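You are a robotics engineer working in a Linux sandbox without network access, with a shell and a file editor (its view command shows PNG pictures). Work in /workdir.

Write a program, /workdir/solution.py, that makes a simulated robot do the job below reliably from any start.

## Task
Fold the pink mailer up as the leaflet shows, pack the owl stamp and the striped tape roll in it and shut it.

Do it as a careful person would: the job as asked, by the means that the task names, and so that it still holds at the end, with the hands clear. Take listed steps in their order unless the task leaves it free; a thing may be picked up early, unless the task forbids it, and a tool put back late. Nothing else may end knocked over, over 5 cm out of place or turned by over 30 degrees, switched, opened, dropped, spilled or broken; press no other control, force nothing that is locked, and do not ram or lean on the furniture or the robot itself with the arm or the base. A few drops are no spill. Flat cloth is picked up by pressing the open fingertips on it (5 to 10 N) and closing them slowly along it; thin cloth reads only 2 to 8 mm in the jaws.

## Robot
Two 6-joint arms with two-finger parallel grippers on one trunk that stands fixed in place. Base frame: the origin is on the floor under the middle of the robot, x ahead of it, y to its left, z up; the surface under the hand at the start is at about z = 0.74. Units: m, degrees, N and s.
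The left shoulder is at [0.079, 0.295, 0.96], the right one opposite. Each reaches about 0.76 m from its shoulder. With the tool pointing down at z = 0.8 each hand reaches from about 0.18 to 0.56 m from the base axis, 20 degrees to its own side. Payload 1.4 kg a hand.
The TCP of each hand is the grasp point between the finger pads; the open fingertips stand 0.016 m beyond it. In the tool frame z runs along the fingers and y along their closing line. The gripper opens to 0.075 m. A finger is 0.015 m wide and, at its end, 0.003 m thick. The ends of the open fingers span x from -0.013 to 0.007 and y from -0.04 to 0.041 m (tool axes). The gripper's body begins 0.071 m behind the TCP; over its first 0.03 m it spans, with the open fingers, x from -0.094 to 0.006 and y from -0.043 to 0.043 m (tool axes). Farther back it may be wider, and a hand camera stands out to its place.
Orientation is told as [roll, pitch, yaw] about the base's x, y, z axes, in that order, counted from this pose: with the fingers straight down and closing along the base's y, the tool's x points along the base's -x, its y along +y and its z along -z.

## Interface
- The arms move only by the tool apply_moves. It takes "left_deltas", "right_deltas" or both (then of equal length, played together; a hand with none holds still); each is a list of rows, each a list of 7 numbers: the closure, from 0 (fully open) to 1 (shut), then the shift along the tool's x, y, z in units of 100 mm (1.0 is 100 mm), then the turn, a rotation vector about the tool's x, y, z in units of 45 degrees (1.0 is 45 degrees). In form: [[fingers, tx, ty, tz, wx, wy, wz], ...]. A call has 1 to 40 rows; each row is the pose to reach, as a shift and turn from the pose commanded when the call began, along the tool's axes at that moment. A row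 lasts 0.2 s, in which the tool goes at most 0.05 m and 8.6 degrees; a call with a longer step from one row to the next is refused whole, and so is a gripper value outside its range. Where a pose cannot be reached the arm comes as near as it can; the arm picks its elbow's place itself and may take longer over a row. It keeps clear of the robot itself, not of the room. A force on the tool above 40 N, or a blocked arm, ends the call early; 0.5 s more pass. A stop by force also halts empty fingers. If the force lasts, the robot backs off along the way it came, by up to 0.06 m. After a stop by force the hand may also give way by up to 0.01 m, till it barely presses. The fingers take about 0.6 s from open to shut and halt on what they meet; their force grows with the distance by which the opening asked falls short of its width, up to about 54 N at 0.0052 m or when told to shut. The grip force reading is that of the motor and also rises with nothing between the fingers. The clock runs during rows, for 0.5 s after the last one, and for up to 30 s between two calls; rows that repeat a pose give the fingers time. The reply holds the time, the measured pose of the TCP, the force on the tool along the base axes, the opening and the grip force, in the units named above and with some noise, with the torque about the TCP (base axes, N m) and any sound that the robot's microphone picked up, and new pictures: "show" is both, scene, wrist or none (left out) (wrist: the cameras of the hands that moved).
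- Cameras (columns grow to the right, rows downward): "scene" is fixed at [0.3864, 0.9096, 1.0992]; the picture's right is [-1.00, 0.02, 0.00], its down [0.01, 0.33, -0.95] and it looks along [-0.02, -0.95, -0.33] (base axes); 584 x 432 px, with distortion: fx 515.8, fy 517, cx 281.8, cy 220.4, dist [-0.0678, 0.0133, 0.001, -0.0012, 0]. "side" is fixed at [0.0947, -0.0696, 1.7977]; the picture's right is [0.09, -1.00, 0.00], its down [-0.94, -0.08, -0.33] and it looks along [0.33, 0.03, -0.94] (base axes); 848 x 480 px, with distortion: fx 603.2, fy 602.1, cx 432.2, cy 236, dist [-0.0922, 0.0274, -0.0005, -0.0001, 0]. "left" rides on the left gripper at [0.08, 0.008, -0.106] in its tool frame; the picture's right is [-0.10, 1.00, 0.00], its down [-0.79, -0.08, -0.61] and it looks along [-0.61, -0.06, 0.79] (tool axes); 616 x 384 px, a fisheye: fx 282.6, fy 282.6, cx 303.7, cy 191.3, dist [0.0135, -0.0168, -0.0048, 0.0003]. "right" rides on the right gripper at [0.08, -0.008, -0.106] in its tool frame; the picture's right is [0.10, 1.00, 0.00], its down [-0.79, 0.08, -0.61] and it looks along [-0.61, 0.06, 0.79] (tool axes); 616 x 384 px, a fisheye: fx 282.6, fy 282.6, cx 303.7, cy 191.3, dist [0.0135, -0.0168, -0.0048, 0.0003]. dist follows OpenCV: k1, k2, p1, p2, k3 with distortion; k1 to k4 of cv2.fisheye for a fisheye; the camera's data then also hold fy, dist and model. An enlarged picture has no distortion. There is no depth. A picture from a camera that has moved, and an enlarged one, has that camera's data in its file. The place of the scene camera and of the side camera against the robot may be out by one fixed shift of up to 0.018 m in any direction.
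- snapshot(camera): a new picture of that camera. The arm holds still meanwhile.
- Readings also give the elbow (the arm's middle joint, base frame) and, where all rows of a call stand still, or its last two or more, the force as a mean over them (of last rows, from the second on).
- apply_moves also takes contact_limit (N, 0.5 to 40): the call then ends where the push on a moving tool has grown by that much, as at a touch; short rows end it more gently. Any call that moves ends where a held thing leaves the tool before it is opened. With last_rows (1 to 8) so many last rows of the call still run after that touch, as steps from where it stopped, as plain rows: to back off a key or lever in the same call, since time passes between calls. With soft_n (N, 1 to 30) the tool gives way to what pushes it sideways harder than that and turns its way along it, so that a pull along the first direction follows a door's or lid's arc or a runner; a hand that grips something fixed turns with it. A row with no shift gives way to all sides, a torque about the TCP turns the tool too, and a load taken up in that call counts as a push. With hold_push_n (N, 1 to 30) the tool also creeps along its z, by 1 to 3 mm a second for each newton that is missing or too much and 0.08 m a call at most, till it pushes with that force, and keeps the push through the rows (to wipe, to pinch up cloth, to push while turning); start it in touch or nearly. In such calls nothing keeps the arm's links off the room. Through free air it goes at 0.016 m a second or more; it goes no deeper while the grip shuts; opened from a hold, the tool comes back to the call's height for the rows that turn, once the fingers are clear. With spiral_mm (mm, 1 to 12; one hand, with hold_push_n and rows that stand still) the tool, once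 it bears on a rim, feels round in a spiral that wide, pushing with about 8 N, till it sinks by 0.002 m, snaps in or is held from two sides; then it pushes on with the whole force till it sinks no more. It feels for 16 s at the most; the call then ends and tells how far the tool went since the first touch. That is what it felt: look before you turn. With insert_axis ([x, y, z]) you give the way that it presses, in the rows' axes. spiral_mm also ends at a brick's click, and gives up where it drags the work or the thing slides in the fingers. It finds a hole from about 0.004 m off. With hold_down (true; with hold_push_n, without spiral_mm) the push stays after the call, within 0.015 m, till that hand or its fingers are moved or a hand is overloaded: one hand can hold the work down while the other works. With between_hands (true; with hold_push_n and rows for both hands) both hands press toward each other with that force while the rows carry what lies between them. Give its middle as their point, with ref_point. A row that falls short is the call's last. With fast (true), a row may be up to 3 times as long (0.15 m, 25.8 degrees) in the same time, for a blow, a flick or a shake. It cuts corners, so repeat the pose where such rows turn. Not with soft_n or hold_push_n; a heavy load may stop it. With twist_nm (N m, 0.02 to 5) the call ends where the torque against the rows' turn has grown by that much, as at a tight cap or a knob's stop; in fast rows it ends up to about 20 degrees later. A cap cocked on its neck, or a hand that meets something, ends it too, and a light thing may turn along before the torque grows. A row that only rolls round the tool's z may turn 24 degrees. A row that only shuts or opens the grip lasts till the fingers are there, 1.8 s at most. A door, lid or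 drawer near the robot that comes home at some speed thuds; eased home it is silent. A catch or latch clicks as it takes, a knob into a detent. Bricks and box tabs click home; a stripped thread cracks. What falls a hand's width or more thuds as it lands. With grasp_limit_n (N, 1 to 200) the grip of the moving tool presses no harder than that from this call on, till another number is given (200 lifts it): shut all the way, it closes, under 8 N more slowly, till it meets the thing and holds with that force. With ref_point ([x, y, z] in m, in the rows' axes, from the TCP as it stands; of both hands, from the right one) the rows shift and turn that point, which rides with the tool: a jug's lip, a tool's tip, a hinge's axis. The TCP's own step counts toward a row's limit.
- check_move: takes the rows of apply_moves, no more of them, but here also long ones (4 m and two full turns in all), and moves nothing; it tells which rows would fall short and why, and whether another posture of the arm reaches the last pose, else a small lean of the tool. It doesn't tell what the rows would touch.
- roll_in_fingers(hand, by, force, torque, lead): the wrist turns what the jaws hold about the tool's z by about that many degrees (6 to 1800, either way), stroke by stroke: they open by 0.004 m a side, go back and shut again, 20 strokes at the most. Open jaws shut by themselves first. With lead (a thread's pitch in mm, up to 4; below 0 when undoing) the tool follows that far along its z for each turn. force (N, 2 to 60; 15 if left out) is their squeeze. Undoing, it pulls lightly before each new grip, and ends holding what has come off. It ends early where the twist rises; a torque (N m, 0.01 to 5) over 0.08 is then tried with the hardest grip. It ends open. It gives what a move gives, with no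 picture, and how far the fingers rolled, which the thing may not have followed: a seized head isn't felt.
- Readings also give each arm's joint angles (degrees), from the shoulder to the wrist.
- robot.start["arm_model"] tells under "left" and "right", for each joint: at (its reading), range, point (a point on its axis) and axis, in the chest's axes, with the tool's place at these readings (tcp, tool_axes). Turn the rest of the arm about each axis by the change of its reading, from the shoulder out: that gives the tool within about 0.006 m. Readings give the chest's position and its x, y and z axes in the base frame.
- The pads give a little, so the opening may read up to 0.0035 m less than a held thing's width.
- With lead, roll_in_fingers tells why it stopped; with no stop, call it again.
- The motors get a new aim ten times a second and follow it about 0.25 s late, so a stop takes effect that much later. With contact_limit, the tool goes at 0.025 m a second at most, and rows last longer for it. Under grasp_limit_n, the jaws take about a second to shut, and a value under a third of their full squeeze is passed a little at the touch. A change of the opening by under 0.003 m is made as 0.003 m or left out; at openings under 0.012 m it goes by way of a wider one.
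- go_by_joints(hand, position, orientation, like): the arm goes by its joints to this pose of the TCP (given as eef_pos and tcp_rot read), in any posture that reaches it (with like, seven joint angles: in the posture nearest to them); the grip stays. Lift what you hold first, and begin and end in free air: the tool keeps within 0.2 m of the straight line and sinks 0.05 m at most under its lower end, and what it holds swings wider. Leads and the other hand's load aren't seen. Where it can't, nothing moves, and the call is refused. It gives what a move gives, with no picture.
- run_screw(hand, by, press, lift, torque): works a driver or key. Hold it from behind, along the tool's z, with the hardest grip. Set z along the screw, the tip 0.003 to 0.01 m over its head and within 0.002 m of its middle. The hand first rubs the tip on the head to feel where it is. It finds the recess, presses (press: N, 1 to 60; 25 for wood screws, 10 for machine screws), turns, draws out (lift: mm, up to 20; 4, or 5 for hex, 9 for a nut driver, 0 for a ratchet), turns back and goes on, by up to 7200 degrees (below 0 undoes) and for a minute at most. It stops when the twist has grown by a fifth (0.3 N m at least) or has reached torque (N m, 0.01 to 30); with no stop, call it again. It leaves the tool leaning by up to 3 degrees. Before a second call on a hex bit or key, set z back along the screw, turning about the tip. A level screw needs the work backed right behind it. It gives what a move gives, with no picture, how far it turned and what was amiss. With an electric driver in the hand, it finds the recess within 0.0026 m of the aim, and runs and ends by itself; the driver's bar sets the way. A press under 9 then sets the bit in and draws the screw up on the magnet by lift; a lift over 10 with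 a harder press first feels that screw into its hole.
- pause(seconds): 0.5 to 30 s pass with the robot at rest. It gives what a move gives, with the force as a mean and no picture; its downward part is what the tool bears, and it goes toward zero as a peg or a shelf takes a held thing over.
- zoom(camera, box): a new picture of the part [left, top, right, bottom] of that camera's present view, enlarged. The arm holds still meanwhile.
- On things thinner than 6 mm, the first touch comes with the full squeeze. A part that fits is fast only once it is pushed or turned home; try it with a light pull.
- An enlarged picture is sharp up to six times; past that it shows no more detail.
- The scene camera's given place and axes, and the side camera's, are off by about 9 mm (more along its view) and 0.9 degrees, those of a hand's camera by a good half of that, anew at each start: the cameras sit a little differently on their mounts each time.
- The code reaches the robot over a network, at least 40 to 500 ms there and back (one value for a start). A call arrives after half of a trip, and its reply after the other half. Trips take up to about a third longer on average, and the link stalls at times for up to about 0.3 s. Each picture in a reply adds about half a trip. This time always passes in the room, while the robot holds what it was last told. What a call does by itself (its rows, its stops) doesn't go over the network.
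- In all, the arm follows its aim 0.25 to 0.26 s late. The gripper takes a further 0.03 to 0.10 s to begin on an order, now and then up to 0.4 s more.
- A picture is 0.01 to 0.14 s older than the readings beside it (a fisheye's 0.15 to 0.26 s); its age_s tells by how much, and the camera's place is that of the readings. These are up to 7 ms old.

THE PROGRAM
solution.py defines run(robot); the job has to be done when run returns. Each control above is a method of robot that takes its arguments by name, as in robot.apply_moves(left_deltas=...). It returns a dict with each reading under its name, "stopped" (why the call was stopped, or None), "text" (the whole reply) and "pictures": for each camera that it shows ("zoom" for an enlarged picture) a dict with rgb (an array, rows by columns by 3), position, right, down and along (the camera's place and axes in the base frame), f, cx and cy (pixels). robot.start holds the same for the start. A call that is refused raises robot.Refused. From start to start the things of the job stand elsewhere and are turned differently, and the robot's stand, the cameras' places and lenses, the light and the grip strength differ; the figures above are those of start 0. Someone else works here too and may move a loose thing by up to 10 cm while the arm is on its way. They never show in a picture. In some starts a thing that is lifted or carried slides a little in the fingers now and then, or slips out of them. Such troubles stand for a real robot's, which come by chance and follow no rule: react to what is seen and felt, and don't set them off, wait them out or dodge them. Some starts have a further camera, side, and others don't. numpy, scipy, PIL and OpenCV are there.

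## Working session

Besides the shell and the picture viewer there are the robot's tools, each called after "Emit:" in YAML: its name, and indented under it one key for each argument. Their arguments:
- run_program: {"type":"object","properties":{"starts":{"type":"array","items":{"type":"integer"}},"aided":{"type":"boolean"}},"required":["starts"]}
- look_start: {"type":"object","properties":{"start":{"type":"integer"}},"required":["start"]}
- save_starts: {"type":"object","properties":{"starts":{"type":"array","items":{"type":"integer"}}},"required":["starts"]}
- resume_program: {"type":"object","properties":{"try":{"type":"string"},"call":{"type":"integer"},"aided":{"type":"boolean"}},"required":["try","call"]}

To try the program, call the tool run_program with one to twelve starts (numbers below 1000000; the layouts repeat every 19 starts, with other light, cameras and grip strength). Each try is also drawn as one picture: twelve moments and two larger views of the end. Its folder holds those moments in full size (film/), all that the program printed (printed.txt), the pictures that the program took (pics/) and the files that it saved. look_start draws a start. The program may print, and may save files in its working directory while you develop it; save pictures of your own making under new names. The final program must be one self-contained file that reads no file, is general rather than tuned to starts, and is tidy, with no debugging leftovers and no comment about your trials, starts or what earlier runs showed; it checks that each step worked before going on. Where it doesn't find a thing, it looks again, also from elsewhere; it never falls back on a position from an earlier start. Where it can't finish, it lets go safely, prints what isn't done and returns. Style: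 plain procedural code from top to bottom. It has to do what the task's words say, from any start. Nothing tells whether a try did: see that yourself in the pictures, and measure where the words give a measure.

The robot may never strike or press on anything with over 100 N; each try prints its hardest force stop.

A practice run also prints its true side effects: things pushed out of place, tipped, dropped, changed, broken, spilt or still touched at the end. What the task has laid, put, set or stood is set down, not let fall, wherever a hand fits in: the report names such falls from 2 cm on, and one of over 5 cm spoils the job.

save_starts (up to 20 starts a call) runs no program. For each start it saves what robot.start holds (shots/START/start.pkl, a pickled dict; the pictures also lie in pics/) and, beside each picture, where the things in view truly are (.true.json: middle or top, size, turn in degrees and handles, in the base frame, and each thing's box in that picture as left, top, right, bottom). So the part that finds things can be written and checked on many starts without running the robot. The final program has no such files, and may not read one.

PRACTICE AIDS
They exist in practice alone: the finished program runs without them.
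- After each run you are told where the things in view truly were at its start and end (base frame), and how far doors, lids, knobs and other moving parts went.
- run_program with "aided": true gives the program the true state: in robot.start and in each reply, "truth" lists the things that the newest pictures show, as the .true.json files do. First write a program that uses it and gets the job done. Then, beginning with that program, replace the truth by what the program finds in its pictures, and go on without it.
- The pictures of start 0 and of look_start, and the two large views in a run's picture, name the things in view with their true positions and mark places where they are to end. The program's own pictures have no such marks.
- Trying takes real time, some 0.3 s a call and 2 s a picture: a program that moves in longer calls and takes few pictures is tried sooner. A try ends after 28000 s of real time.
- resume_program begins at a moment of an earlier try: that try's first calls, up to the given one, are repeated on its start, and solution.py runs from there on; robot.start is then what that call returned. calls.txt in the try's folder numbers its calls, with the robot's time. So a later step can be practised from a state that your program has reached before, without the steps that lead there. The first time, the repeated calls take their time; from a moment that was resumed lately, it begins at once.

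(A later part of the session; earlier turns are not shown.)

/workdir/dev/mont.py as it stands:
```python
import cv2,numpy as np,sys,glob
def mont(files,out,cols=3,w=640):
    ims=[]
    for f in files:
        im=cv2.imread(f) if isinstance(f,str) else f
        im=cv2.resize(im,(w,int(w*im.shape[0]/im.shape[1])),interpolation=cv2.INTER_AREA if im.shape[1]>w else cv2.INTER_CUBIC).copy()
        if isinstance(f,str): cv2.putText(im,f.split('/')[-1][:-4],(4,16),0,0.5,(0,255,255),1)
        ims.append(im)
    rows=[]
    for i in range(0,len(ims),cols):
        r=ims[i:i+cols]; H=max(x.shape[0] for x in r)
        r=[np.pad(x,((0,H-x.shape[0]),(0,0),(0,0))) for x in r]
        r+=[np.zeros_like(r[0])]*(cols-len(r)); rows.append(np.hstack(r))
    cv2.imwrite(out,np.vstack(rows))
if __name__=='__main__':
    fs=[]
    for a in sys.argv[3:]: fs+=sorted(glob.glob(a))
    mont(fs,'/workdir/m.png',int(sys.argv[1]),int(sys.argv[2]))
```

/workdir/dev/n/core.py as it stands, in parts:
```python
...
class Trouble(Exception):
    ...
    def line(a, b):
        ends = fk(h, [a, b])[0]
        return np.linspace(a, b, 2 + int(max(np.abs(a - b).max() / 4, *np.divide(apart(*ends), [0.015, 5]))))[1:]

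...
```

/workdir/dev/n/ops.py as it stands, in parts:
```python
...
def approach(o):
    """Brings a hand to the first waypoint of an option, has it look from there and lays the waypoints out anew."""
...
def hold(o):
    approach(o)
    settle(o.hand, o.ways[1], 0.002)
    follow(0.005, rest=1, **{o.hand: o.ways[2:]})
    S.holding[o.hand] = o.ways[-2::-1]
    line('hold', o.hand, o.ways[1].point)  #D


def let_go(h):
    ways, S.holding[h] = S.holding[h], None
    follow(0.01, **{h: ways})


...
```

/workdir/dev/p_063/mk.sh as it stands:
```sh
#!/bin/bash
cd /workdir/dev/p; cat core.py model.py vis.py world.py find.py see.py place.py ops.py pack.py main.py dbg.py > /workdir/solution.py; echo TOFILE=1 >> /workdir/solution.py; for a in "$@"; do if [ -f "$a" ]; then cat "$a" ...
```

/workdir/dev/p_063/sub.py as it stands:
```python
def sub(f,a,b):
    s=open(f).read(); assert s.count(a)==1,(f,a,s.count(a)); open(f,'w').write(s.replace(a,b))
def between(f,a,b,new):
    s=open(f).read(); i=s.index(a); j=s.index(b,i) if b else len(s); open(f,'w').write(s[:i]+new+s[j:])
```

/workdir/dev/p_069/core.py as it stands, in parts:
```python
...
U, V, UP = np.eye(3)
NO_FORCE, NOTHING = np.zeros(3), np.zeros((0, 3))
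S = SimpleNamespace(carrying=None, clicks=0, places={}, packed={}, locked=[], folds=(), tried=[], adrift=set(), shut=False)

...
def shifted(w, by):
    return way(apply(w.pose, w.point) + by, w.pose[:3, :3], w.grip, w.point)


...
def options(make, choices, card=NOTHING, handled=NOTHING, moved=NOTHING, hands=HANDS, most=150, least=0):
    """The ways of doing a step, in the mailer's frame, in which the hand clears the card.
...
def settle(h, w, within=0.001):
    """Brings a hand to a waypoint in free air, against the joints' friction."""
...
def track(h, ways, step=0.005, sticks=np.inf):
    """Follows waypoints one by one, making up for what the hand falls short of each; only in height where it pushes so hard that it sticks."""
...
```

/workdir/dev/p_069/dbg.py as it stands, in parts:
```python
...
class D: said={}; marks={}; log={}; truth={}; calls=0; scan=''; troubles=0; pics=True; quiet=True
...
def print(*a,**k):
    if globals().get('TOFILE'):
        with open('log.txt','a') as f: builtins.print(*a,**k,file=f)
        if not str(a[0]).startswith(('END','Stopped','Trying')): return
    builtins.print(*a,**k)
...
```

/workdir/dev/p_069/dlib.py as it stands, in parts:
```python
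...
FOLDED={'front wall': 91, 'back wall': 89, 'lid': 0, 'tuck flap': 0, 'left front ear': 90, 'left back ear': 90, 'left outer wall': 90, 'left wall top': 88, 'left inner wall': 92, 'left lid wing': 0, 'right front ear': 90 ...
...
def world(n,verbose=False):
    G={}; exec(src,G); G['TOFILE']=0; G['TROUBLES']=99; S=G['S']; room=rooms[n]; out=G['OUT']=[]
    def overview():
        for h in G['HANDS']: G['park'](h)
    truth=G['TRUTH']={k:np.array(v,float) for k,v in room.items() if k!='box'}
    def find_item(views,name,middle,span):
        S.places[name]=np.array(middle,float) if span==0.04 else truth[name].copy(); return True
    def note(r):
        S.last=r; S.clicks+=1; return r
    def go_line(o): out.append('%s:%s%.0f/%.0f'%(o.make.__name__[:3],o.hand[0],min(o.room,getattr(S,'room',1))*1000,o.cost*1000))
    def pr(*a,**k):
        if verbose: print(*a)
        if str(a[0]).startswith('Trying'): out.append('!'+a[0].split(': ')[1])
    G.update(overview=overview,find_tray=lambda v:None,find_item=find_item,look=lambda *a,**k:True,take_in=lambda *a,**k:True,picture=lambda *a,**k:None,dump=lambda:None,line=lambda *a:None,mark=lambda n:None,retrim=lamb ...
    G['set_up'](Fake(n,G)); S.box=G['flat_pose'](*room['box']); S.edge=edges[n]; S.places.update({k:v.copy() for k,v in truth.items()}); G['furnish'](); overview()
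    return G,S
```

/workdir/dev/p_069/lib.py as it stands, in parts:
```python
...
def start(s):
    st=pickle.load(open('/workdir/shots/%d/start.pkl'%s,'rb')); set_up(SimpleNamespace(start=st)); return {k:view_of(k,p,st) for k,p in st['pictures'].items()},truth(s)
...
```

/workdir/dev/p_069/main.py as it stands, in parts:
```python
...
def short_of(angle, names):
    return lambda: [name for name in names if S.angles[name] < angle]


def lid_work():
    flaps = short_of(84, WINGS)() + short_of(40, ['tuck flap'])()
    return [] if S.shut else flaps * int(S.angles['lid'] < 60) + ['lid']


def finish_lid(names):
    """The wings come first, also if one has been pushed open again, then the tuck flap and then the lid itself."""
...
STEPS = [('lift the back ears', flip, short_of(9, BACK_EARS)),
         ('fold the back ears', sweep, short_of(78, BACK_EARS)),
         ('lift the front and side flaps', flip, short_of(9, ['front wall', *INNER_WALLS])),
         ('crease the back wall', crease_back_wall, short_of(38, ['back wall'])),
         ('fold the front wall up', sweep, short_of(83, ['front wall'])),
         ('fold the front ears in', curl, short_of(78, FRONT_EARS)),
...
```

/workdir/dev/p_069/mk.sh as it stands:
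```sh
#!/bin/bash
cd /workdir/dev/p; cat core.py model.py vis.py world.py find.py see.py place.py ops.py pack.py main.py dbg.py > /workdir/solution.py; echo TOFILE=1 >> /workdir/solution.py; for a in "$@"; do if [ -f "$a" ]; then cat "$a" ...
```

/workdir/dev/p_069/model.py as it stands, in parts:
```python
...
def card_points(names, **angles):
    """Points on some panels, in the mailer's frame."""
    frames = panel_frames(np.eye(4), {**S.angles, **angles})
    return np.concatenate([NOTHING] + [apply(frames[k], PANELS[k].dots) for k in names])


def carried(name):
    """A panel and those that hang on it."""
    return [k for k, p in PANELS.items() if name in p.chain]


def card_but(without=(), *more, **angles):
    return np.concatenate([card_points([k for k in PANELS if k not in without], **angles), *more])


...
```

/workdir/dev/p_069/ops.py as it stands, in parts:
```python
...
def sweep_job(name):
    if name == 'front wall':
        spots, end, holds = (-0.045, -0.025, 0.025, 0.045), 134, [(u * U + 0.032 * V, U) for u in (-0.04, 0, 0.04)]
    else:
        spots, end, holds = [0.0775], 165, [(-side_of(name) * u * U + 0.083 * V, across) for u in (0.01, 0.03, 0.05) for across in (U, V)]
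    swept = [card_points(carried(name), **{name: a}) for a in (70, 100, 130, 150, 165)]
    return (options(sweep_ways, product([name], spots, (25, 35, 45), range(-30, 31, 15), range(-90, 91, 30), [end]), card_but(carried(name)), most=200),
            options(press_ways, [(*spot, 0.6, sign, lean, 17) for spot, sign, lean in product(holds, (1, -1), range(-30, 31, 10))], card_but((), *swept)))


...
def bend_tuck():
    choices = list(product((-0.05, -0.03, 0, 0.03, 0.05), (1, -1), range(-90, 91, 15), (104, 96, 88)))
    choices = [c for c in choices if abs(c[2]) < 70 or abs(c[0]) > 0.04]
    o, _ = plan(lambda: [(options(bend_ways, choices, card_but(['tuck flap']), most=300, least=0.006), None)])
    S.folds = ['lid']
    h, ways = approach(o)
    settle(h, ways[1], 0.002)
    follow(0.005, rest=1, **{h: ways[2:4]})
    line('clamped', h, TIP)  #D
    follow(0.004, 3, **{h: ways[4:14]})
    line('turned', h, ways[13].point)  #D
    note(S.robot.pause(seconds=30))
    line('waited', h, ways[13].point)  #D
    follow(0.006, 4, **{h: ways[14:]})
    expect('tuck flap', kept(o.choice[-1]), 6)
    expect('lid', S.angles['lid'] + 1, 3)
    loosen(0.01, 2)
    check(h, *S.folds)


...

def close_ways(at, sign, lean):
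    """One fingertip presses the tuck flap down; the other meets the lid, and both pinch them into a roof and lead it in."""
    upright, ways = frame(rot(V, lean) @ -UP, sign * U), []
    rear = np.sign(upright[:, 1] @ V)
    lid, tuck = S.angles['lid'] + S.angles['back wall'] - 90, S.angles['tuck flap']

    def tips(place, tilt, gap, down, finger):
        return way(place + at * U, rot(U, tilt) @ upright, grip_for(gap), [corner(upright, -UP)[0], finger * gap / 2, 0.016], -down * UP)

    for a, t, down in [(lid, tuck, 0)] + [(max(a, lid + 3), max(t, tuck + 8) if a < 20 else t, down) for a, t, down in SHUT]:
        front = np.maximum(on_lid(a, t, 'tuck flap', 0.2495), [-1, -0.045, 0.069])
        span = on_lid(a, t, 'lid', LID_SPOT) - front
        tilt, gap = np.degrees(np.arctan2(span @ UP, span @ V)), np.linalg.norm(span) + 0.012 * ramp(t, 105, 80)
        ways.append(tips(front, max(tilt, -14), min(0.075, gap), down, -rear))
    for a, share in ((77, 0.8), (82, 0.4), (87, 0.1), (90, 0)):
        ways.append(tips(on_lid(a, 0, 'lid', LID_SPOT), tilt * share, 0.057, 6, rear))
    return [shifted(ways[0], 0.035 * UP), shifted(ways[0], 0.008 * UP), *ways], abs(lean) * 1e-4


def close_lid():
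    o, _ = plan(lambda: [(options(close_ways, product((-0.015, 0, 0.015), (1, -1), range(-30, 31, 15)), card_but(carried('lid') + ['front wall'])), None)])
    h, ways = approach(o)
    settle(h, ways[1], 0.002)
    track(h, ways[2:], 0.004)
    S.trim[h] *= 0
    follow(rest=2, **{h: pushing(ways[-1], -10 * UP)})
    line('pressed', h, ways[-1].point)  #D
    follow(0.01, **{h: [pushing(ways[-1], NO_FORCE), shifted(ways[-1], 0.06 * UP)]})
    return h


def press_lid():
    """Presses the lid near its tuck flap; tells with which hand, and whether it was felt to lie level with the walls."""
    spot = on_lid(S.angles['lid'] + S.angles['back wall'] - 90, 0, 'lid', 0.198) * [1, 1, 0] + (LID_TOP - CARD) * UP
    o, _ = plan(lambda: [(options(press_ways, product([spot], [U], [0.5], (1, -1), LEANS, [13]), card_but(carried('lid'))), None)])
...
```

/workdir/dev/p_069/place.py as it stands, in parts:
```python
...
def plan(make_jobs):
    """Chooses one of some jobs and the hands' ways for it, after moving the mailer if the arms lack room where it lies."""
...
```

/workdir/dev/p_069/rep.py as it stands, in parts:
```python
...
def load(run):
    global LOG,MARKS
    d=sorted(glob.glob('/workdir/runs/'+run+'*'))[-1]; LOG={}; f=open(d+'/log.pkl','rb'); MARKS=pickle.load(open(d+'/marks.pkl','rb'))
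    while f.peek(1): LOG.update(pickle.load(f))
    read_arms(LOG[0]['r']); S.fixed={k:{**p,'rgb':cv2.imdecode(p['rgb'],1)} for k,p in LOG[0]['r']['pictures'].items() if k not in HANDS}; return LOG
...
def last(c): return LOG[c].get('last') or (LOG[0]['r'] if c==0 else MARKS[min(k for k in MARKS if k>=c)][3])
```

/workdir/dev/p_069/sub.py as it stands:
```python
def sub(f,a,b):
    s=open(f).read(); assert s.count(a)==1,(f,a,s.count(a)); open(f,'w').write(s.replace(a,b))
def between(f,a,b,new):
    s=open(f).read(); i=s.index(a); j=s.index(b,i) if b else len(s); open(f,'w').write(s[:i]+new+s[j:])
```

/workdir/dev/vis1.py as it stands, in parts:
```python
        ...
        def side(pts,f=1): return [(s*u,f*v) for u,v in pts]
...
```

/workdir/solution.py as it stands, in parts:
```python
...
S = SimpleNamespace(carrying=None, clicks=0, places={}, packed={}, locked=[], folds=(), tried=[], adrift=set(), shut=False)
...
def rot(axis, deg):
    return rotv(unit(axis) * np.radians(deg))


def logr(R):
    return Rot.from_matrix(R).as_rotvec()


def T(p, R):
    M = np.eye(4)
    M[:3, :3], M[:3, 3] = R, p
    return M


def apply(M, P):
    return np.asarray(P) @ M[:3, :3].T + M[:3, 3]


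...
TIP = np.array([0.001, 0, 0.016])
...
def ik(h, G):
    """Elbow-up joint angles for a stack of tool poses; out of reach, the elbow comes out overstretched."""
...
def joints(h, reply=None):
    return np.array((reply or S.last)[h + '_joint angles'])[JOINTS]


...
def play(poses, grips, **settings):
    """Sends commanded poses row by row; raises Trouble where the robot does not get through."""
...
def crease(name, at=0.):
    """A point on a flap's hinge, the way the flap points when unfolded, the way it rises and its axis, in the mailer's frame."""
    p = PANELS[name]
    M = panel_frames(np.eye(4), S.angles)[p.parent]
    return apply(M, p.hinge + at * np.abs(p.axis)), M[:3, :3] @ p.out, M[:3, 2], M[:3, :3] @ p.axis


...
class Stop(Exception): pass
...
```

Emit:
resume_program:
  try: "069_start130"
  call: 867
  aided: true

```text
start 130: the program ran to its end; ended at 1586 s after 29 calls; force stops 0; side effects: none; picture: runs/071_start130/film.png
truly, at the start (base frame, m): pink mailer middle [0.31, 0.209, 0.741], turned -97.0 degrees; owl stamp middle [0.403, -0.103, 0.753], turned -65.0 degrees; pink mailer inside top [0.314, 0.209, 0.743], turned -97.0 degrees; striped tape roll middle [0.48, -0.075, 0.753], turned 110.0 degrees; pink mailer right inner wall middle [0.288, 0.022, 0.741], turned to -0.0 degrees (shut 90.0, open 0.0); order tray middle [0.44, -0.089, 0.744], turned -70.0 degrees; pink mailer right wall top middle [0.292, 0.056, 0.741], turned to -0.0 degrees (shut 90.0, open 0.0); pink mailer back wall middle [0.393, 0.199, 0.741], turned to -0.0 degrees (shut 90.0, open 0.0); pink mailer front wall middle [0.228, 0.219, 0.741], turned to 0.0 degrees (shut 90.0, open 0.0); pink mailer right outer wall middle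 [0.296, 0.09, 0.741], turned to -0.0 degrees (shut 90.0, open 0.0); pink mailer left outer wall middle [0.325, 0.328, 0.741], turned to -0.0 degrees (shut 90.0, open 0.0); pink mailer left back ear middle [0.404, 0.306, 0.741], turned to 0.0 degrees (shut 90.0, open 0.0); pink mailer right back ear middle [0.379, 0.093, 0.741], turned to 0.0 degrees (shut 90.0, open 0.0); pink mailer left front ear middle [0.242, 0.326, 0.741], turned to -0.0 degrees (shut 90.0, open 0.0); pink mailer lid middle [0.474, 0.19, 0.741], turned to -0.0 degrees (shut 90.0, open 0.0); pink mailer left wall top middle [0.329, 0.363, 0.741], turned to -0.0 degrees (shut 90.0, open 0.0)
truly, at the end (base frame, m): pink mailer middle [0.383, 0.134, 0.741], turned -75.0 degrees; owl stamp middle [0.374, 0.167, 0.752], turned 14.0 degrees; pink mailer inside top [0.387, 0.135, 0.743], turned -75.0 degrees; striped tape roll middle [0.381, 0.116, 0.752], turned 74.0 degrees; pink mailer left lid wing middle [0.388, 0.214, 0.854], turned to 92.5 degrees (shut 90.0, open 0.0); pink mailer tuck flap middle [0.41, 0.142, 0.925], turned to 41.2 degrees (shut 90.0, open 0.0); pink mailer left wall top middle [0.361, 0.217, 0.804], turned to 93.0 degrees (shut 90.0, open 0.0); pink mailer lid middle [0.43, 0.147, 0.854], turned to 0.7 degrees (shut 90.0, open 0.0); pink mailer left outer wall middle [0.36, 0.22, 0.773], turned to 89.6 degrees (shut 90.0, open 0.0); pink mailer left inner wall middle [0.362, 0.213, 0.773], turned to 86.3 degrees (shut 90.0, open 0.0)
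truly, parts that move: pink mailer right inner wall turns from 90 (shut) to 0 (open) degrees: -0 at the start, -0.1 to 110.1 on the way, 97.8 at the end; pink mailer right wall top turns from 90 (shut) to 0 (open) degrees: -0 at the start, -0.7 to 99.1 on the way, 81.5 at the end; pink mailer back wall turns from 90 (shut) to 0 (open) degrees: -0 at the start, -0.2 to 91.2 on the way, 91.1 at the end; pink mailer front wall turns from 90 (shut) to 0 (open) degrees: 0 at the start, 0 to 147.7 on the way, 90.1 at the end; pink mailer right outer wall turns from 90 (shut) to 0 (open) degrees: -0 at the start, -0.2 to 90.4 on the way, 89.6 at the end; pink mailer left outer wall turns from 90 (shut) to 0 (open) degrees: -0 at the start, -0.2 to 90.5 on the way, 89.6 at the end; pink mailer left back ear turns from 90 (shut) to 0 (open) degrees: 0 at the start, 0 to 161 on the way, 89.5 at the end; pink mailer right back ear turns from 90 (shut) to 0 (open) degrees: 0 at the start, 0 to 171.7 on the way, 89.5 at the end
time_s: 1547.2
left_eef_pos: [0.3088, 0.4182, 1.1429]
left_tcp_rot: [28.0, -31.3, -36.7]
left_wrist_force: [-0.3, 0.1, 1.1]
left_moment: [-0.02, -0.01, -0.01]
left_opening: 0.0746
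left_grasp_force: 0.1
left_joint angles: [-24.7, -19.8, 0.0, 90.0, 69.9, 79.7, -49.7]
left_elbow: [-0.003, 0.271, 1.208]
right_eef_pos: [0.381, 0.1756, 0.9065]
right_tcp_rot: [-88.8, -3.6, 158.8]
right_wrist_force: [0.5, -1.2, 1.0]
right_moment: [0.09, -0.02, -0.02]
right_opening: 0.002
right_grasp_force: 57.9
right_joint angles: [56.8, 47.2, 0.0, 119.6, -75.6, 78.0, -86.6]
right_elbow: [0.177, -0.1211, 1.1389]
right joints allow a turn about the tool's z of: [200.0, -30.0]
chest position: [0.0002, 0.0, 0.9602]
chest axes: [[1.0, 0.0, 0.0], [0.0, 1.0, 0.0], [0.0, 0.0, 1.0]]
stops so far: 1
stopped in row 4 (right hand): the arm was blocked; the commanded pose is now the measured one
booted
END cpu12 ['shut the lid'] troubles 0
```

```bash
cd /workdir/runs/071_start130; cut -c1-220 log.txt | head -20; ls pics | head -12 | tr '\n' ' '; python3 - <<'E'
import pickle
s=pickle.load(open('/workdir/shots/130/start.pkl','rb')); print(s['arm_model']['right']['range'])
import sys,glob
sys.path.insert(0,'/workdir/dev')
from mont import mont
import re
fs=sorted(glob.glob('pics/*.png'),key=lambda f:int(re.search(r'(\d+)_',f)[1]))
mont(fs[:6],'/workdir/m.png',3,533)
E
cat /tmp/dpack1.txt | wc -l; grep -c FAIL /tmp/dpack1.txt; grep '!\|FAIL' /tmp/dpack1.txt | cut -c1-250
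```

```text
   MSG 1 ['stopped in row 4 (right hand): the arm was blocked; the commanded pose is now the measured one']
5 MARK boot t1547 l[-279.2 -37 390.3] F[0 0 0] o74.6 g0 r[-41.6 -0.5 166.1] F[0 0 0] o2.0 g58 box 394,149,-82,4 fw=90.1 bw=90.4 l=6.4 tf=77.4 lfe=89.4 lbe=89.5 low=89.6 lwt=93.2 liw=86.2 llw=92.6 rwt=81.4 rlw=92.6
15 see sc0.76/0.77 si0.89/0.92 l0.91/0.89 r0.71/0.76 e[6 6 1] fw:93/90.1 l:4/0.8 tf:77/41.4  t1562 box 383,134,-75,0 bw=91.2 l=0.8 tf=41.4
18 see l0.67/0.67 e[-4 4 1] fw:93/90.1 l:4/0.8 tf:77/41.4 riw:93/97.8  t1569 box 383,134,-75,0 row=89.6 riw=97.8
21 see r0.66/0.66 e[1 5 1] fw:94/90.1 l:4/0.8 tf:77/41.2 riw:93/97.8  t1579 box 383,134,-75,0 rfe=89.5
   tray [446 -81 -70] [0.36 0.99 0.32 0.86] None
   places leaf[618 231 -13] tray[446 -81 -70] edge 0.155
30 see sc0.79/0.84 si1.00/0.99 l1.00/0.99 r0.84/0.75 e[-4 5 1] fw:94/90.1 l:2/0.7 riw:93/97.8 [125] t1584 box 383,134,-75,0
30 == MARK shut the lid cpu12 t1584 box 383,134,-75,0 fw=90.1 bw=91.1 tf=41.2 lfe=89.5 lbe=89.5 low=89.6 lwt=93 liw=86.3 llw=92.5 rfe=89.5 row=89.6 rwt=81.5 riw=97.8 rlw=92.5
STOP
END cpu12 ['shut the lid'] troubles 0
30 MARK end t1584 box 383,134,-75,0 fw=90.1 bw=91.1 tf=41.2 lfe=89.5 lbe=89.5 low=89.6 lwt=93 liw=86.3 llw=92.5 rfe=89.5 row=89.6 rwt=81.5 riw=97.8 rlw=92.5
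931_scene.json 931_scene.png 932_side.json 932_side.png 933_left.json 933_left.png 934_right.json 934_right.png 935_zoom.json 935_zoom.png 936_zoom.json 936_zoom.png [[-148.0, 173.0], [-88.0, 118.0], [0.0, 0.0], [2.0, 175.0], [-88.0, 88.0], [2.0, 178.0], [-118.0, 118.0]]
76
0
```

View /workdir/m.png

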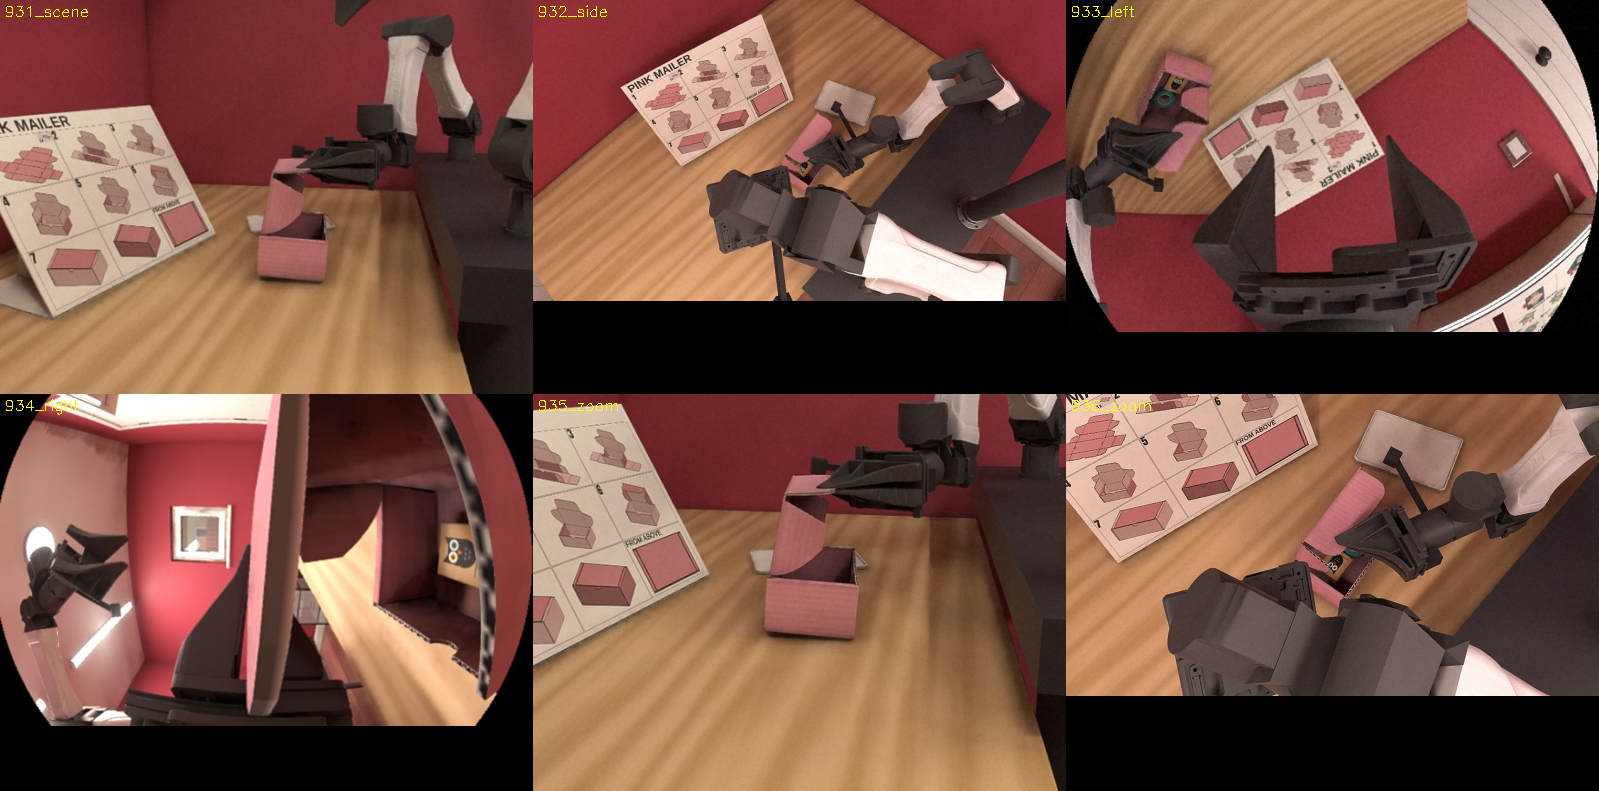

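```bash
cd /workdir/dev/p; export OMP_NUM_THREADS=1 OPENBLAS_NUM_THREADS=1; grep -o "put:[lr][0-9/-]* ([^)]*)" /tmp/dpack1.txt | sed 's/.* //' | sort | uniq -c; python3 boot.py 130 8 2; cat >> /workdir/solution.py <<'E'
def survey():
    h='right'; hinge,out,up,axis=crease('tuck flap',0); A=S.box[:3,:3]@axis; here=S.command[h]; c=apply(here,TIP)+here[:3,2]*0.02
    P=[T(c-rot(A,a)@c,rot(A,a))@here for a in range(2,31,2)]
    builtins.print('q',np.round(ik(h,np.array(P))[::4]).tolist())
    for dz in (0,-0.012):
        st=np.linalg.inv(here)@np.array([T([0,0,dz],np.eye(3))@p for p in P]); rows=np.c_[np.ones(len(P)),st[:,:3,3]*10,np.degrees(logr(st[:,:3,:3]))/45].tolist()
        builtins.print(S.robot.check_move(right_deltas=rows)['text'][:500])
    for i in range(0,12,3):
        try: play({h:P[i:i+3]},{h:[1.]*3})
        except Trouble as e: builtins.print('T',e); break
        builtins.print(np.round(joints(h),1),np.round(ik(h,S.command[h])[0],1),S.last['right_wrist_force'],S.last['right_moment'],S.last['text'].split('\n')[-1][:150])
    raise Stop()
E
```

```text
    131 (-15,-15)
     12 (-15,-30)
      1 (-15,0)
      7 (0,0)
      1 (0,15)
```

Emit:
resume_program:
  try: "069_start130"
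  call: 867
  aided: true

```text
start 130: the program ran to its end; ended at 1554 s after 10 calls; force stops 0; side effects: mailer flap is still touched; picture: runs/072_start130/film.png
truly, at the start (base frame, m): pink mailer middle [0.31, 0.209, 0.741], turned -97.0 degrees; owl stamp middle [0.403, -0.103, 0.753], turned -65.0 degrees; pink mailer inside top [0.314, 0.209, 0.743], turned -97.0 degrees; striped tape roll middle [0.48, -0.075, 0.753], turned 110.0 degrees; pink mailer right inner wall middle [0.288, 0.022, 0.741], turned to -0.0 degrees (shut 90.0, open 0.0); order tray middle [0.44, -0.089, 0.744], turned -70.0 degrees; pink mailer right wall top middle [0.292, 0.056, 0.741], turned to -0.0 degrees (shut 90.0, open 0.0); pink mailer back wall middle [0.393, 0.199, 0.741], turned to -0.0 degrees (shut 90.0, open 0.0); pink mailer front wall middle [0.228, 0.219, 0.741], turned to 0.0 degrees (shut 90.0, open 0.0); pink mailer right outer wall middle [0.296, 0.09, 0.741], turned to -0.0 degrees (shut 90.0, open 0.0); pink mailer left outer wall middle [0.325, 0.328, 0.741], turned to -0.0 degrees (shut 90.0, open 0.0); pink mailer left back ear middle [0.404, 0.306, 0.741], turned to 0.0 degrees (shut 90.0, open 0.0); pink mailer right back ear middle [0.379, 0.093, 0.741], turned to 0.0 degrees (shut 90.0, open 0.0); pink mailer left front ear middle [0.242, 0.326, 0.741], turned to -0.0 degrees (shut 90.0, open 0.0); pink mailer lid middle [0.474, 0.19, 0.741], turned to -0.0 degrees (shut 90.0, open 0.0); pink mailer left wall top middle [0.329, 0.363, 0.741], turned to -0.0 degrees (shut 90.0, open 0.0)
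truly, at the end (base frame, m): pink mailer middle [0.405, 0.15, 0.749], turned -82.0 degrees; owl stamp middle [0.396, 0.182, 0.76], turned 7.0 degrees; pink mailer inside top [0.408, 0.151, 0.751], turned -82.0 degrees; striped tape roll middle [0.396, 0.131, 0.759], turned 66.0 degrees; pink mailer tuck flap middle [0.392, 0.15, 0.908], turned to 88.1 degrees (shut 90.0, open 0.0); pink mailer left lid wing middle [0.399, 0.227, 0.859], turned to 92.6 degrees (shut 90.0, open 0.0); pink mailer lid middle [0.432, 0.156, 0.867], turned to 7.4 degrees (shut 90.0, open 0.0); pink mailer left wall top middle [0.384, 0.234, 0.811], turned to 93.2 degrees (shut 90.0, open 0.0); pink mailer right lid wing middle [0.421, 0.077, 0.861], turned to 92.6 degrees (shut 90.0, open 0.0); pink mailer left inner wall middle [0.389, 0.23, 0.78], turned to 86.2 degrees (shut 90.0, open 0.0); pink mailer front wall middle [0.35, 0.142, 0.773], turned to 90.1 degrees (shut 90.0, open 0.0); pink mailer left outer wall middle [0.388, 0.237, 0.78], turned to 89.6 degrees (shut 90.0, open 0.0); pink mailer left front ear middle [0.36, 0.23, 0.774], turned to 89.5 degrees (shut 90.0, open 0.0); pink mailer left back ear middle [0.416, 0.238, 0.782], turned to 89.5 degrees (shut 90.0, open 0.0); pink mailer back wall middle [0.45, 0.157, 0.788], turned to 90.8 degrees (shut 90.0, open 0.0); pink mailer right wall top middle [0.408, 0.065, 0.813], turned to 81.4 degrees (shut 90.0, open 0.0)
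truly, parts that move: pink mailer right inner wall turns from 90 (shut) to 0 (open) degrees: -0 at the start, -0 to 97.8 on the way, 97.8 at the end; pink mailer right wall top turns from 90 (shut) to 0 (open) degrees: -0 at the start, -0 to 81.4 on the way, 81.4 at the end; pink mailer back wall turns from 90 (shut) to 0 (open) degrees: -0 at the start, -0 to 90.8 on the way, 90.8 at the end; pink mailer front wall turns from 90 (shut) to 0 (open) degrees: 0 at the start, 0 to 90.1 on the way, 90.1 at the end; pink mailer right outer wall turns from 90 (shut) to 0 (open) degrees: -0 at the start, -0 to -0 on the way, -0 at the end; pink mailer left outer wall turns from 90 (shut) to 0 (open) degrees: -0 at the start, -0 to 89.6 on the way, 89.6 at the end; pink mailer left back ear turns from 90 (shut) to 0 (open) degrees: 0 at the start, 0 to 89.5 on the way, 89.5 at the end; pink mailer right back ear turns from 90 (shut) to 0 (open) degrees: 0 at the start, 0 to 0 on the way, 0 at the end

q [[57.0, 49.0, 119.0, -78.0, 78.0, -88.0], [57.0, 54.0, 118.0, -85.0, 78.0, -94.0], [56.0, 59.0, 115.0, -92.0, 77.0, -100.0], [56.0, 64.0, 111.0, -97.0, 75.0, -106.0]]
right hand would fall short: row 10, 11, 12, 13, 14, 15 (row 10: joint 4 at its end (1 is at the shoulder); short by 0.003 m and 4.0 degrees; no clear posture reaches the last pose from here; it does with the tool turned by [-13.0, 5.0, -6.0] degrees about the base axes)
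right hand would fall short: row 9, 10, 11, 12, 13, 14, 15 (row 9: joint 4 at its end (1 is at the shoulder); short by 0.002 m and 4.0 degrees; no clear posture reaches the last pose from here; it does with the tool turned by [-13.0, 5.0, -6.0] degrees about the base axes)
[56.9 50.3 119.1 -79.2 78 -90.5] [56.8 51 118.7 -81.4 77.9 -91.3] [-0.7, -1.4, 2.0] [-0.03, 0.12, 0.01] stops so far: 1
[56.9 54.4 117.8 -85.1 77.9 -95.1] [56.7 54.9 117.1 -86.8 77.5 -95.9] [-1.7, -2.7, 3.8] [-0.11, 0.2, 0.01] stops so far: 1
[56.8 56.8 116.3 -87.6 77.3 -98.3] [56.3 58.8 115 -91.5 76.7 -100.4] [0.1, 0.5, 1.1] [0.11, 0.05, 0.11] stops so far: 1
[56.5 57.2 115.6 -87.6 76.5 -99.8] [55.9 62.7 112.4 -95.7 75.5 -104.9] [-1.9, -1.4, 1.9] [0.01, 0.13, 0.01] stops so far: 1
END cpu1 [] troubles 0
```

```bash
cd /workdir/dev/p; export OMP_NUM_THREADS=1 OPENBLAS_NUM_THREADS=1; python3 - <<'E'
from sub import *
sub('core.py',"adrift=set(), shut=False)","adrift=set(), bent=False, shut=False)")
sub('main.py',"short_of(40, ['tuck flap'])()","short_of(40 if S.bent else 52, ['tuck flap'])()")
sub('ops.py',"""    line('waited', h, ways[13].point)  #D
""","""    line('waited', h, ways[13].point)  #D
    S.bent = True
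""")
sub('ops.py',"""def close_lid():
    o, _ = plan(lambda: [(options(close_ways, product((-0.015, 0, 0.015), (1, -1), range(-30, 31, 15)), card_but(carried('lid') + ['front wall'])), None)])
    h, ways = approach(o)
""","""def close_lid():
    \"\"\"A lid that already leans over is pushed at a slant, so then the other hand holds the mailer down by a side.\"\"\"
    def jobs():
        closers = options(close_ways, product((-0.015, 0, 0.015), (1, -1), range(-30, 31, 15)), card_but(carried('lid') + ['front wall']))
        if S.angles['lid'] < 25:
            return [(closers, None)]
        spots = [np.array([u, v, 0.064]) for u, v in product((-0.087, 0.087), (-0.02, 0.02))]
        holders = options(press_ways, product(spots, [V], [0.6], (1, -1), (-60, -45, -30, 30, 45, 60), [12]), card_points(carried('lid')))
        return [(closers, holders)]

    o, helper = plan(jobs)
    if helper:
        hold(helper)
    h, ways = approach(o)
""")
sub('ops.py',"""shifted(ways[-1], 0.06 * UP)]})
    return h
""","""shifted(ways[-1], 0.06 * UP)]})
    if helper:
        let_go(helper.hand)
    return h
""")
E
cat > /tmp/a.py <<'E'
import sys; sys.path.insert(0,'/workdir/dev/p')
from dlib import *
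for seed in range(10):
    G,S=world(seed*2%19); rng=np.random.default_rng(seed)
    S.angles.update(FOLDED); S.angles.update({'lid':45,'tuck flap':60,'left lid wing':92,'right lid wing':92}); S.locked=['left','right']
    for k in G['ITEMS']: del S.places[k]; S.packed[k]=(0,0)
    G['furnish']()
    b=np.array([0.385,0.135,-85])+rng.normal(size=3)*[0.015,0.02,18]; S.box=G['flat_pose'](*b); old=G['go_line']
    G['go_line']=lambda o:(old(o),o.make.__name__ in('press_ways','close_ways') and G['OUT'].append(str([np.round(c,3).tolist() for c in o.choice]).replace(' ','')))
    try: G['close_lid'](); r='ok'
    except G['Trouble'] as e: r=e
    print(b.round(3),r,*G['OUT'])
E
python3 /tmp/a.py; grep -n "def press_top" -B3 -A3 ops.py | head -0
```

```text
[0.387 0.132 -73.472] ok pre:r26/5 [[0.087,-0.02,0.064],[0.0,1.0,0.0],0.6,-1,45,12] clo:l26/2 [-0.015,-1,-15]
[0.39 0.151 -79.052] ok pre:r26/6 [[0.087,-0.02,0.064],[0.0,1.0,0.0],0.6,1,60,12] clo:l26/2 [-0.015,-1,-15]
[0.388 0.125 -92.435] ok pre:l37/5 [[-0.087,-0.02,0.064],[0.0,1.0,0.0],0.6,1,-45,12] clo:r37/3 [0.015,1,30]
[0.416 0.084 -77.474] ok pre:r29/5 [[0.087,-0.02,0.064],[0.0,1.0,0.0],0.6,-1,45,12] clo:l29/2 [-0.015,-1,-15]
[0.375 0.132 -55.053] ok pre:r31/5 [[0.087,-0.02,0.064],[0.0,1.0,0.0],0.6,-1,45,12] clo:l31/2 [-0.015,-1,-15]
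[0.373 0.109 -89.471] ok pre:l45/5 [[-0.087,-0.02,0.064],[0.0,1.0,0.0],0.6,1,-45,12] clo:r45/3 [0.015,1,30]
[0.401 0.171 -130.959] ok car:l67/14 pre:l58/5 [[-0.087,-0.02,0.064],[0.0,1.0,0.0],0.6,1,-45,12] clo:r58/3 [0.015,1,30]
[0.385 0.141 -89.934] ok pre:r23/7 [[0.087,-0.02,0.064],[0.0,1.0,0.0],0.6,1,45,12] clo:l23/2 [-0.015,1,-15]
[0.359 0.108 -109.5] ok pre:l44/5 [[-0.087,-0.02,0.064],[0.0,1.0,0.0],0.6,1,-45,12] clo:r44/3 [0,1,30]
[0.373 0.14 -114.814] ok pre:l21/3 [[-0.087,0.02,0.064],[0.0,1.0,0.0],0.6,1,-30,12] clo:r21/3 [0.015,1,30]
```

```bash
cd /workdir/dev/p; export OMP_NUM_THREADS=1 OPENBLAS_NUM_THREADS=1; python3 boot.py 130 8 2 "STEPS[8]=('shut the lid',finish_lid,lambda:[] if S.shut else ['lid'])" "_fl=finish_lid" "def fl(n):" "    D.n=getattr(D,'n',0)+1" "    if D.n>4: raise Stop()" "    _fl(n)" "STEPS[8]=(STEPS[8][0],fl,STEPS[8][2])"
```

```text
(no output)
```

Emit:
resume_program:
  try: "069_start130"
  call: 867
  aided: true

```text
start 130: the program ran to its end; ended at 1587 s after 29 calls; force stops 0; side effects: none; picture: runs/073_start130/film.png
truly, at the start (base frame, m): pink mailer middle [0.31, 0.209, 0.741], turned -97.0 degrees; owl stamp middle [0.403, -0.103, 0.753], turned -65.0 degrees; pink mailer inside top [0.314, 0.209, 0.743], turned -97.0 degrees; striped tape roll middle [0.48, -0.075, 0.753], turned 110.0 degrees; pink mailer right inner wall middle [0.288, 0.022, 0.741], turned to -0.0 degrees (shut 90.0, open 0.0); order tray middle [0.44, -0.089, 0.744], turned -70.0 degrees; pink mailer right wall top middle [0.292, 0.056, 0.741], turned to -0.0 degrees (shut 90.0, open 0.0); pink mailer back wall middle [0.393, 0.199, 0.741], turned to -0.0 degrees (shut 90.0, open 0.0); pink mailer front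 wall middle [0.228, 0.219, 0.741], turned to 0.0 degrees (shut 90.0, open 0.0); pink mailer right outer wall middle [0.296, 0.09, 0.741], turned to -0.0 degrees (shut 90.0, open 0.0); pink mailer left outer wall middle [0.325, 0.328, 0.741], turned to -0.0 degrees (shut 90.0, open 0.0); pink mailer left back ear middle [0.404, 0.306, 0.741], turned to 0.0 degrees (shut 90.0, open 0.0); pink mailer right back ear middle [0.379, 0.093, 0.741], turned to 0.0 degrees (shut 90.0, open 0.0); pink mailer left front ear middle [0.242, 0.326, 0.741], turned to -0.0 degrees (shut 90.0, open 0.0); pink mailer lid middle [0.474, 0.19, 0.741], turned to -0.0 degrees (shut 90.0, open 0.0); pink mailer left wall top middle [0.329, 0.363, 0.741], turned to -0.0 degrees (shut 90.0, open 0.0)
truly, at the end (base frame, m): pink mailer middle [0.38, 0.132, 0.741], turned -72.0 degrees; owl stamp middle [0.37, 0.164, 0.752], turned 16.0 degrees; pink mailer inside top [0.384, 0.134, 0.743], turned -72.0 degrees; striped tape roll middle [0.379, 0.113, 0.752], turned 76.0 degrees; pink mailer left lid wing middle [0.382, 0.213, 0.853], turned to 92.5 degrees (shut 90.0, open 0.0); pink mailer tuck flap middle [0.406, 0.141, 0.924], turned to 41.3 degrees (shut 90.0, open 0.0); pink mailer left wall top middle [0.355, 0.214, 0.804], turned to 93.0 degrees (shut 90.0, open 0.0); pink mailer lid middle [0.427, 0.147, 0.854], turned to 1.2 degrees (shut 90.0, open 0.0); pink mailer left outer wall middle [0.354, 0.217, 0.773], turned to 89.6 degrees (shut 90.0, open 0.0); pink mailer left inner wall middle [0.356, 0.21, 0.773], turned to 86.3 degrees (shut 90.0, open 0.0)
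truly, parts that move: pink mailer right inner wall turns from 90 (shut) to 0 (open) degrees: -0 at the start, -0 to 97.8 on the way, 97.8 at the end; pink mailer right wall top turns from 90 (shut) to 0 (open) degrees: -0 at the start, -0 to 81.5 on the way, 81.5 at the end; pink mailer back wall turns from 90 (shut) to 0 (open) degrees: -0 at the start, -0 to 91.2 on the way, 91 at the end; pink mailer front wall turns from 90 (shut) to 0 (open) degrees: 0 at the start, 0 to 90.1 on the way, 90.1 at the end; pink mailer right outer wall turns from 90 (shut) to 0 (open) degrees: -0 at the start, -0 to 89.6 on the way, 89.6 at the end; pink mailer left outer wall turns from 90 (shut) to 0 (open) degrees: -0 at the start, -0 to 89.6 on the way, 89.6 at the end; pink mailer left back ear turns from 90 (shut) to 0 (open) degrees: 0 at the start, 0 to 89.5 on the way, 89.5 at the end; pink mailer right back ear turns from 90 (shut) to 0 (open) degrees: 0 at the start, 0 to 0 on the way, 0 at the end

booted
END crash .py", line 2123, in finish_lid
    shut_lid()
    ~~~~~~~~^^
  File "solution.py", line 1886, in shut_lid
    h, level = press_lid() if S.angles['lid'] > 78 else (close_lid(), False)
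                                                         ~~~~~~~~~^^
  File "solution.py", line 1861, in close_lid
    hold(helper)
    ~~~~^^^^^^^^
  File "solution.py", line 1224, in hold
    h, ways = approach(o)
              ~~~~~~~~^^^
  File "solution.py", line 1177, in approach
    go_line(o)  #D
    ~~~~~~~^^^
  File "solution.py", line 2226, in go_line
    print('  go',o.hand,'room %.0f/%.0f cost %.0f'%(o.room*1000,getattr(S,'room',0)*1000,o.cost*1000),aims(o.hand,stacked(o.ways),S.box)[0][2].round(),o.make.__name__,*[a if isinstance(a,str) else np.round(a,3) for a in o.choice if not isinstance(a,list)])
                 ^^^^^^
AttributeError: 'types.SimpleNamespace' object has no attribute 'hand'

END cpu11 ['shut the lid'] troubles 0
```

```bash
cd /workdir/runs; d=$(ls -d 0*_start130 | tail -1); echo $d; tail -n +8 $d/log.txt | cut -c1-170
```

```text
073_start130
30 see sc0.83/0.84 si0.96/0.97 l1.00/0.99 r0.85/0.75 e[6 1 -0] fw:94/90.1 l:2/1.2 [127] t1584 box 380,132,-72,0
30 == MARK shut the lid cpu11 t1584 box 380,132,-72,0 fw=90.1 bw=91 l=1.2 tf=41.3 lfe=89.5 lbe=89.5 low=89.6 lwt=93 liw=86.3 llw=92.5 rfe=89.5 row=89.6 rwt=81.5 riw=97.8 
END crash .py", line 2123, in finish_lid
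    shut_lid()
    ~~~~~~~~^^
  File "solution.py", line 1886, in shut_lid
    h, level = press_lid() if S.angles['lid'] > 78 else (close_lid(), False)
                                                         ~~~~~~~~~^^
  File "solution.py", line 1861, in close_lid
    hold(helper)
    ~~~~^^^^^^^^
  File "solution.py", line 1224, in hold
    h, ways = approach(o)
              ~~~~~~~~^^^
  File "solution.py", line 1177, in approach
    go_line(o)  #D
    ~~~~~~~^^^
  File "solution.py", line 2226, in go_line
    print('  go',o.hand,'room %.0f/%.0f cost %.0f'%(o.room*1000,getattr(S,'room',0)*1000,o.cost*1000),aims(o.hand,stacked(o.ways),S.box)[0][2].round(),o.make.__name__,*[a
                 ^^^^^^
AttributeError: 'types.SimpleNamespace' object has no attribute 'hand'

END cpu11 ['shut the lid'] troubles 0
30 MARK end t1584 box 380,132,-72,0 fw=90.1 bw=91 l=1.2 tf=41.3 lfe=89.5 lbe=89.5 low=89.6 lwt=93 liw=86.3 llw=92.5 rfe=89.5 row=89.6 rwt=81.5 riw=97.8 rlw=92.5
```

```bash
cd /workdir/dev/p; export OMP_NUM_THREADS=1 OPENBLAS_NUM_THREADS=1; python3 - <<'E'
from sub import *
s=open('ops.py').read(); a=s.index("    def jobs():\n        closers"); b=s.index("    h, ways = approach(o)\n    settle(h, ways[1], 0.002)\n    track(h, ways[2:], 0.004)")
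s=s[:a]+'''    def jobs():
        closers = options(close_ways, product((-0.015, 0, 0.015), (1, -1), range(-30, 31, 15)), card_but(carried('lid') + ['front wall']))
        holds = product(spots, [V], [0.6], (1, -1), (-60, -45, -30, 30, 45, 60), [12])
        return [(closers, options(press_ways, holds, card_points(carried('lid'))) if slanted else None)]

    slanted, spots = S.angles['lid'] > 25, [np.array(spot) for spot in product((-0.087, 0.087), (-0.02, 0.02), [0.064])]
    o, helper = plan(jobs)
    if slanted:
        hold(helper)
'''+s[b:]
s=s.replace("    if helper:\n        let_go(helper.hand)\n    return h","    if slanted:\n        let_go(helper.hand)\n    return h").replace("holds = product(spots","presses = product(spots").replace("options(press_ways, holds, card_points","options(press_ways, presses, card_points")
open('ops.py','w').write(s)
E
cat > /tmp/lidtest.py <<'E'
def fl(n):
    D.n=getattr(D,'n',0)+1
    if D.n>4: raise Stop()
    finish_lid(n)
STEPS[8]=('shut the lid',fl,lambda:[] if S.shut else ['lid'])
E
python3 /tmp/a.py | cut -c1-60 | head -3; python3 boot.py 130 8 2 /tmp/lidtest.py
```

```text
[0.387 0.132 -73.472] ok pre:r26/5 [[0.087,-0.02,0.064],[0.0
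[0.39 0.151 -79.052] ok pre:r26/6 [[0.087,-0.02,0.064],[0.0,
[0.388 0.125 -92.435] ok pre:l37/5 [[-0.087,-0.02,0.064],[0.
```

Emit:
resume_program:
  try: "069_start130"
  call: 867
  aided: true

```text
start 130: the program ran to its end; ended at 1662 s after 70 calls; force stops 0; side effects: none; picture: runs/074_start130/film.png
truly, at the start (base frame, m): pink mailer middle [0.31, 0.209, 0.741], turned -97.0 degrees; owl stamp middle [0.403, -0.103, 0.753], turned -65.0 degrees; pink mailer inside top [0.314, 0.209, 0.743], turned -97.0 degrees; striped tape roll middle [0.48, -0.075, 0.753], turned 110.0 degrees; pink mailer right inner wall middle [0.288, 0.022, 0.741], turned to -0.0 degrees (shut 90.0, open 0.0); order tray middle [0.44, -0.089, 0.744], turned -70.0 degrees; pink mailer right wall top middle [0.292, 0.056, 0.741], turned to -0.0 degrees (shut 90.0, open 0.0); pink mailer back wall middle [0.393, 0.199, 0.741], turned to -0.0 degrees (shut 90.0, open 0.0); pink mailer front wall middle [0.228, 0.219, 0.741], turned to 0.0 degrees (shut 90.0, open 0.0); pink mailer right outer wall middle [0.296, 0.09, 0.741], turned to -0.0 degrees (shut 90.0, open 0.0); pink mailer left outer wall middle [0.325, 0.328, 0.741], turned to -0.0 degrees (shut 90.0, open 0.0); pink mailer left back ear middle [0.404, 0.306, 0.741], turned to 0.0 degrees (shut 90.0, open 0.0); pink mailer right back ear middle [0.379, 0.093, 0.741], turned to 0.0 degrees (shut 90.0, open 0.0); pink mailer left front ear middle [0.242, 0.326, 0.741], turned to -0.0 degrees (shut 90.0, open 0.0); pink mailer lid middle [0.474, 0.19, 0.741], turned to -0.0 degrees (shut 90.0, open 0.0); pink mailer left wall top middle [0.329, 0.363, 0.741], turned to -0.0 degrees (shut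 90.0, open 0.0)
truly, at the end (base frame, m): pink mailer middle [0.369, 0.131, 0.741], turned -73.0 degrees; owl stamp middle [0.358, 0.163, 0.752], turned 15.0 degrees; pink mailer inside top [0.373, 0.132, 0.743], turned -73.0 degrees; striped tape roll middle [0.367, 0.109, 0.752], turned 76.0 degrees; pink mailer left wall top middle [0.344, 0.212, 0.804], turned to 92.6 degrees (shut 90.0, open 0.0); pink mailer left outer wall middle [0.343, 0.215, 0.773], turned to 89.6 degrees (shut 90.0, open 0.0); pink mailer left lid wing middle [0.348, 0.204, 0.779], turned to 92.5 degrees (shut 90.0, open 0.0); pink mailer left inner wall middle [0.345, 0.208, 0.774], turned to 86.8 degrees (shut 90.0, open 0.0); pink mailer lid middle [0.37, 0.131, 0.802], turned to 91.5 degrees (shut 90.0, open 0.0)
truly, parts that move: pink mailer right inner wall turns from 90 (shut) to 0 (open) degrees: -0 at the start, -0 to 97.8 on the way, 97.6 at the end; pink mailer right wall top turns from 90 (shut) to 0 (open) degrees: -0 at the start, -0 to 81.6 on the way, 81.6 at the end; pink mailer back wall turns from 90 (shut) to 0 (open) degrees: -0 at the start, -0 to 91.2 on the way, 91.2 at the end; pink mailer front wall turns from 90 (shut) to 0 (open) degrees: 0 at the start, 0 to 90.1 on the way, 89.2 at the end; pink mailer right outer wall turns from 90 (shut) to 0 (open) degrees: -0 at the start, -0 to 89.6 on the way, 89.6 at the end; pink mailer left outer wall turns from 90 (shut) to 0 (open) degrees: -0 at the start, -0 to 89.6 on the way, 89.6 at the end; pink mailer left back ear turns from 90 (shut) to 0 (open) degrees: 0 at the start, 0 to 89.5 on the way, 89.5 at the end; pink mailer right back ear turns from 90 (shut) to 0 (open) degrees: 0 at the start, 0 to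 0 on the way, 0 at the end

booted
END cpu22 ['shut the lid'] troubles 0
```

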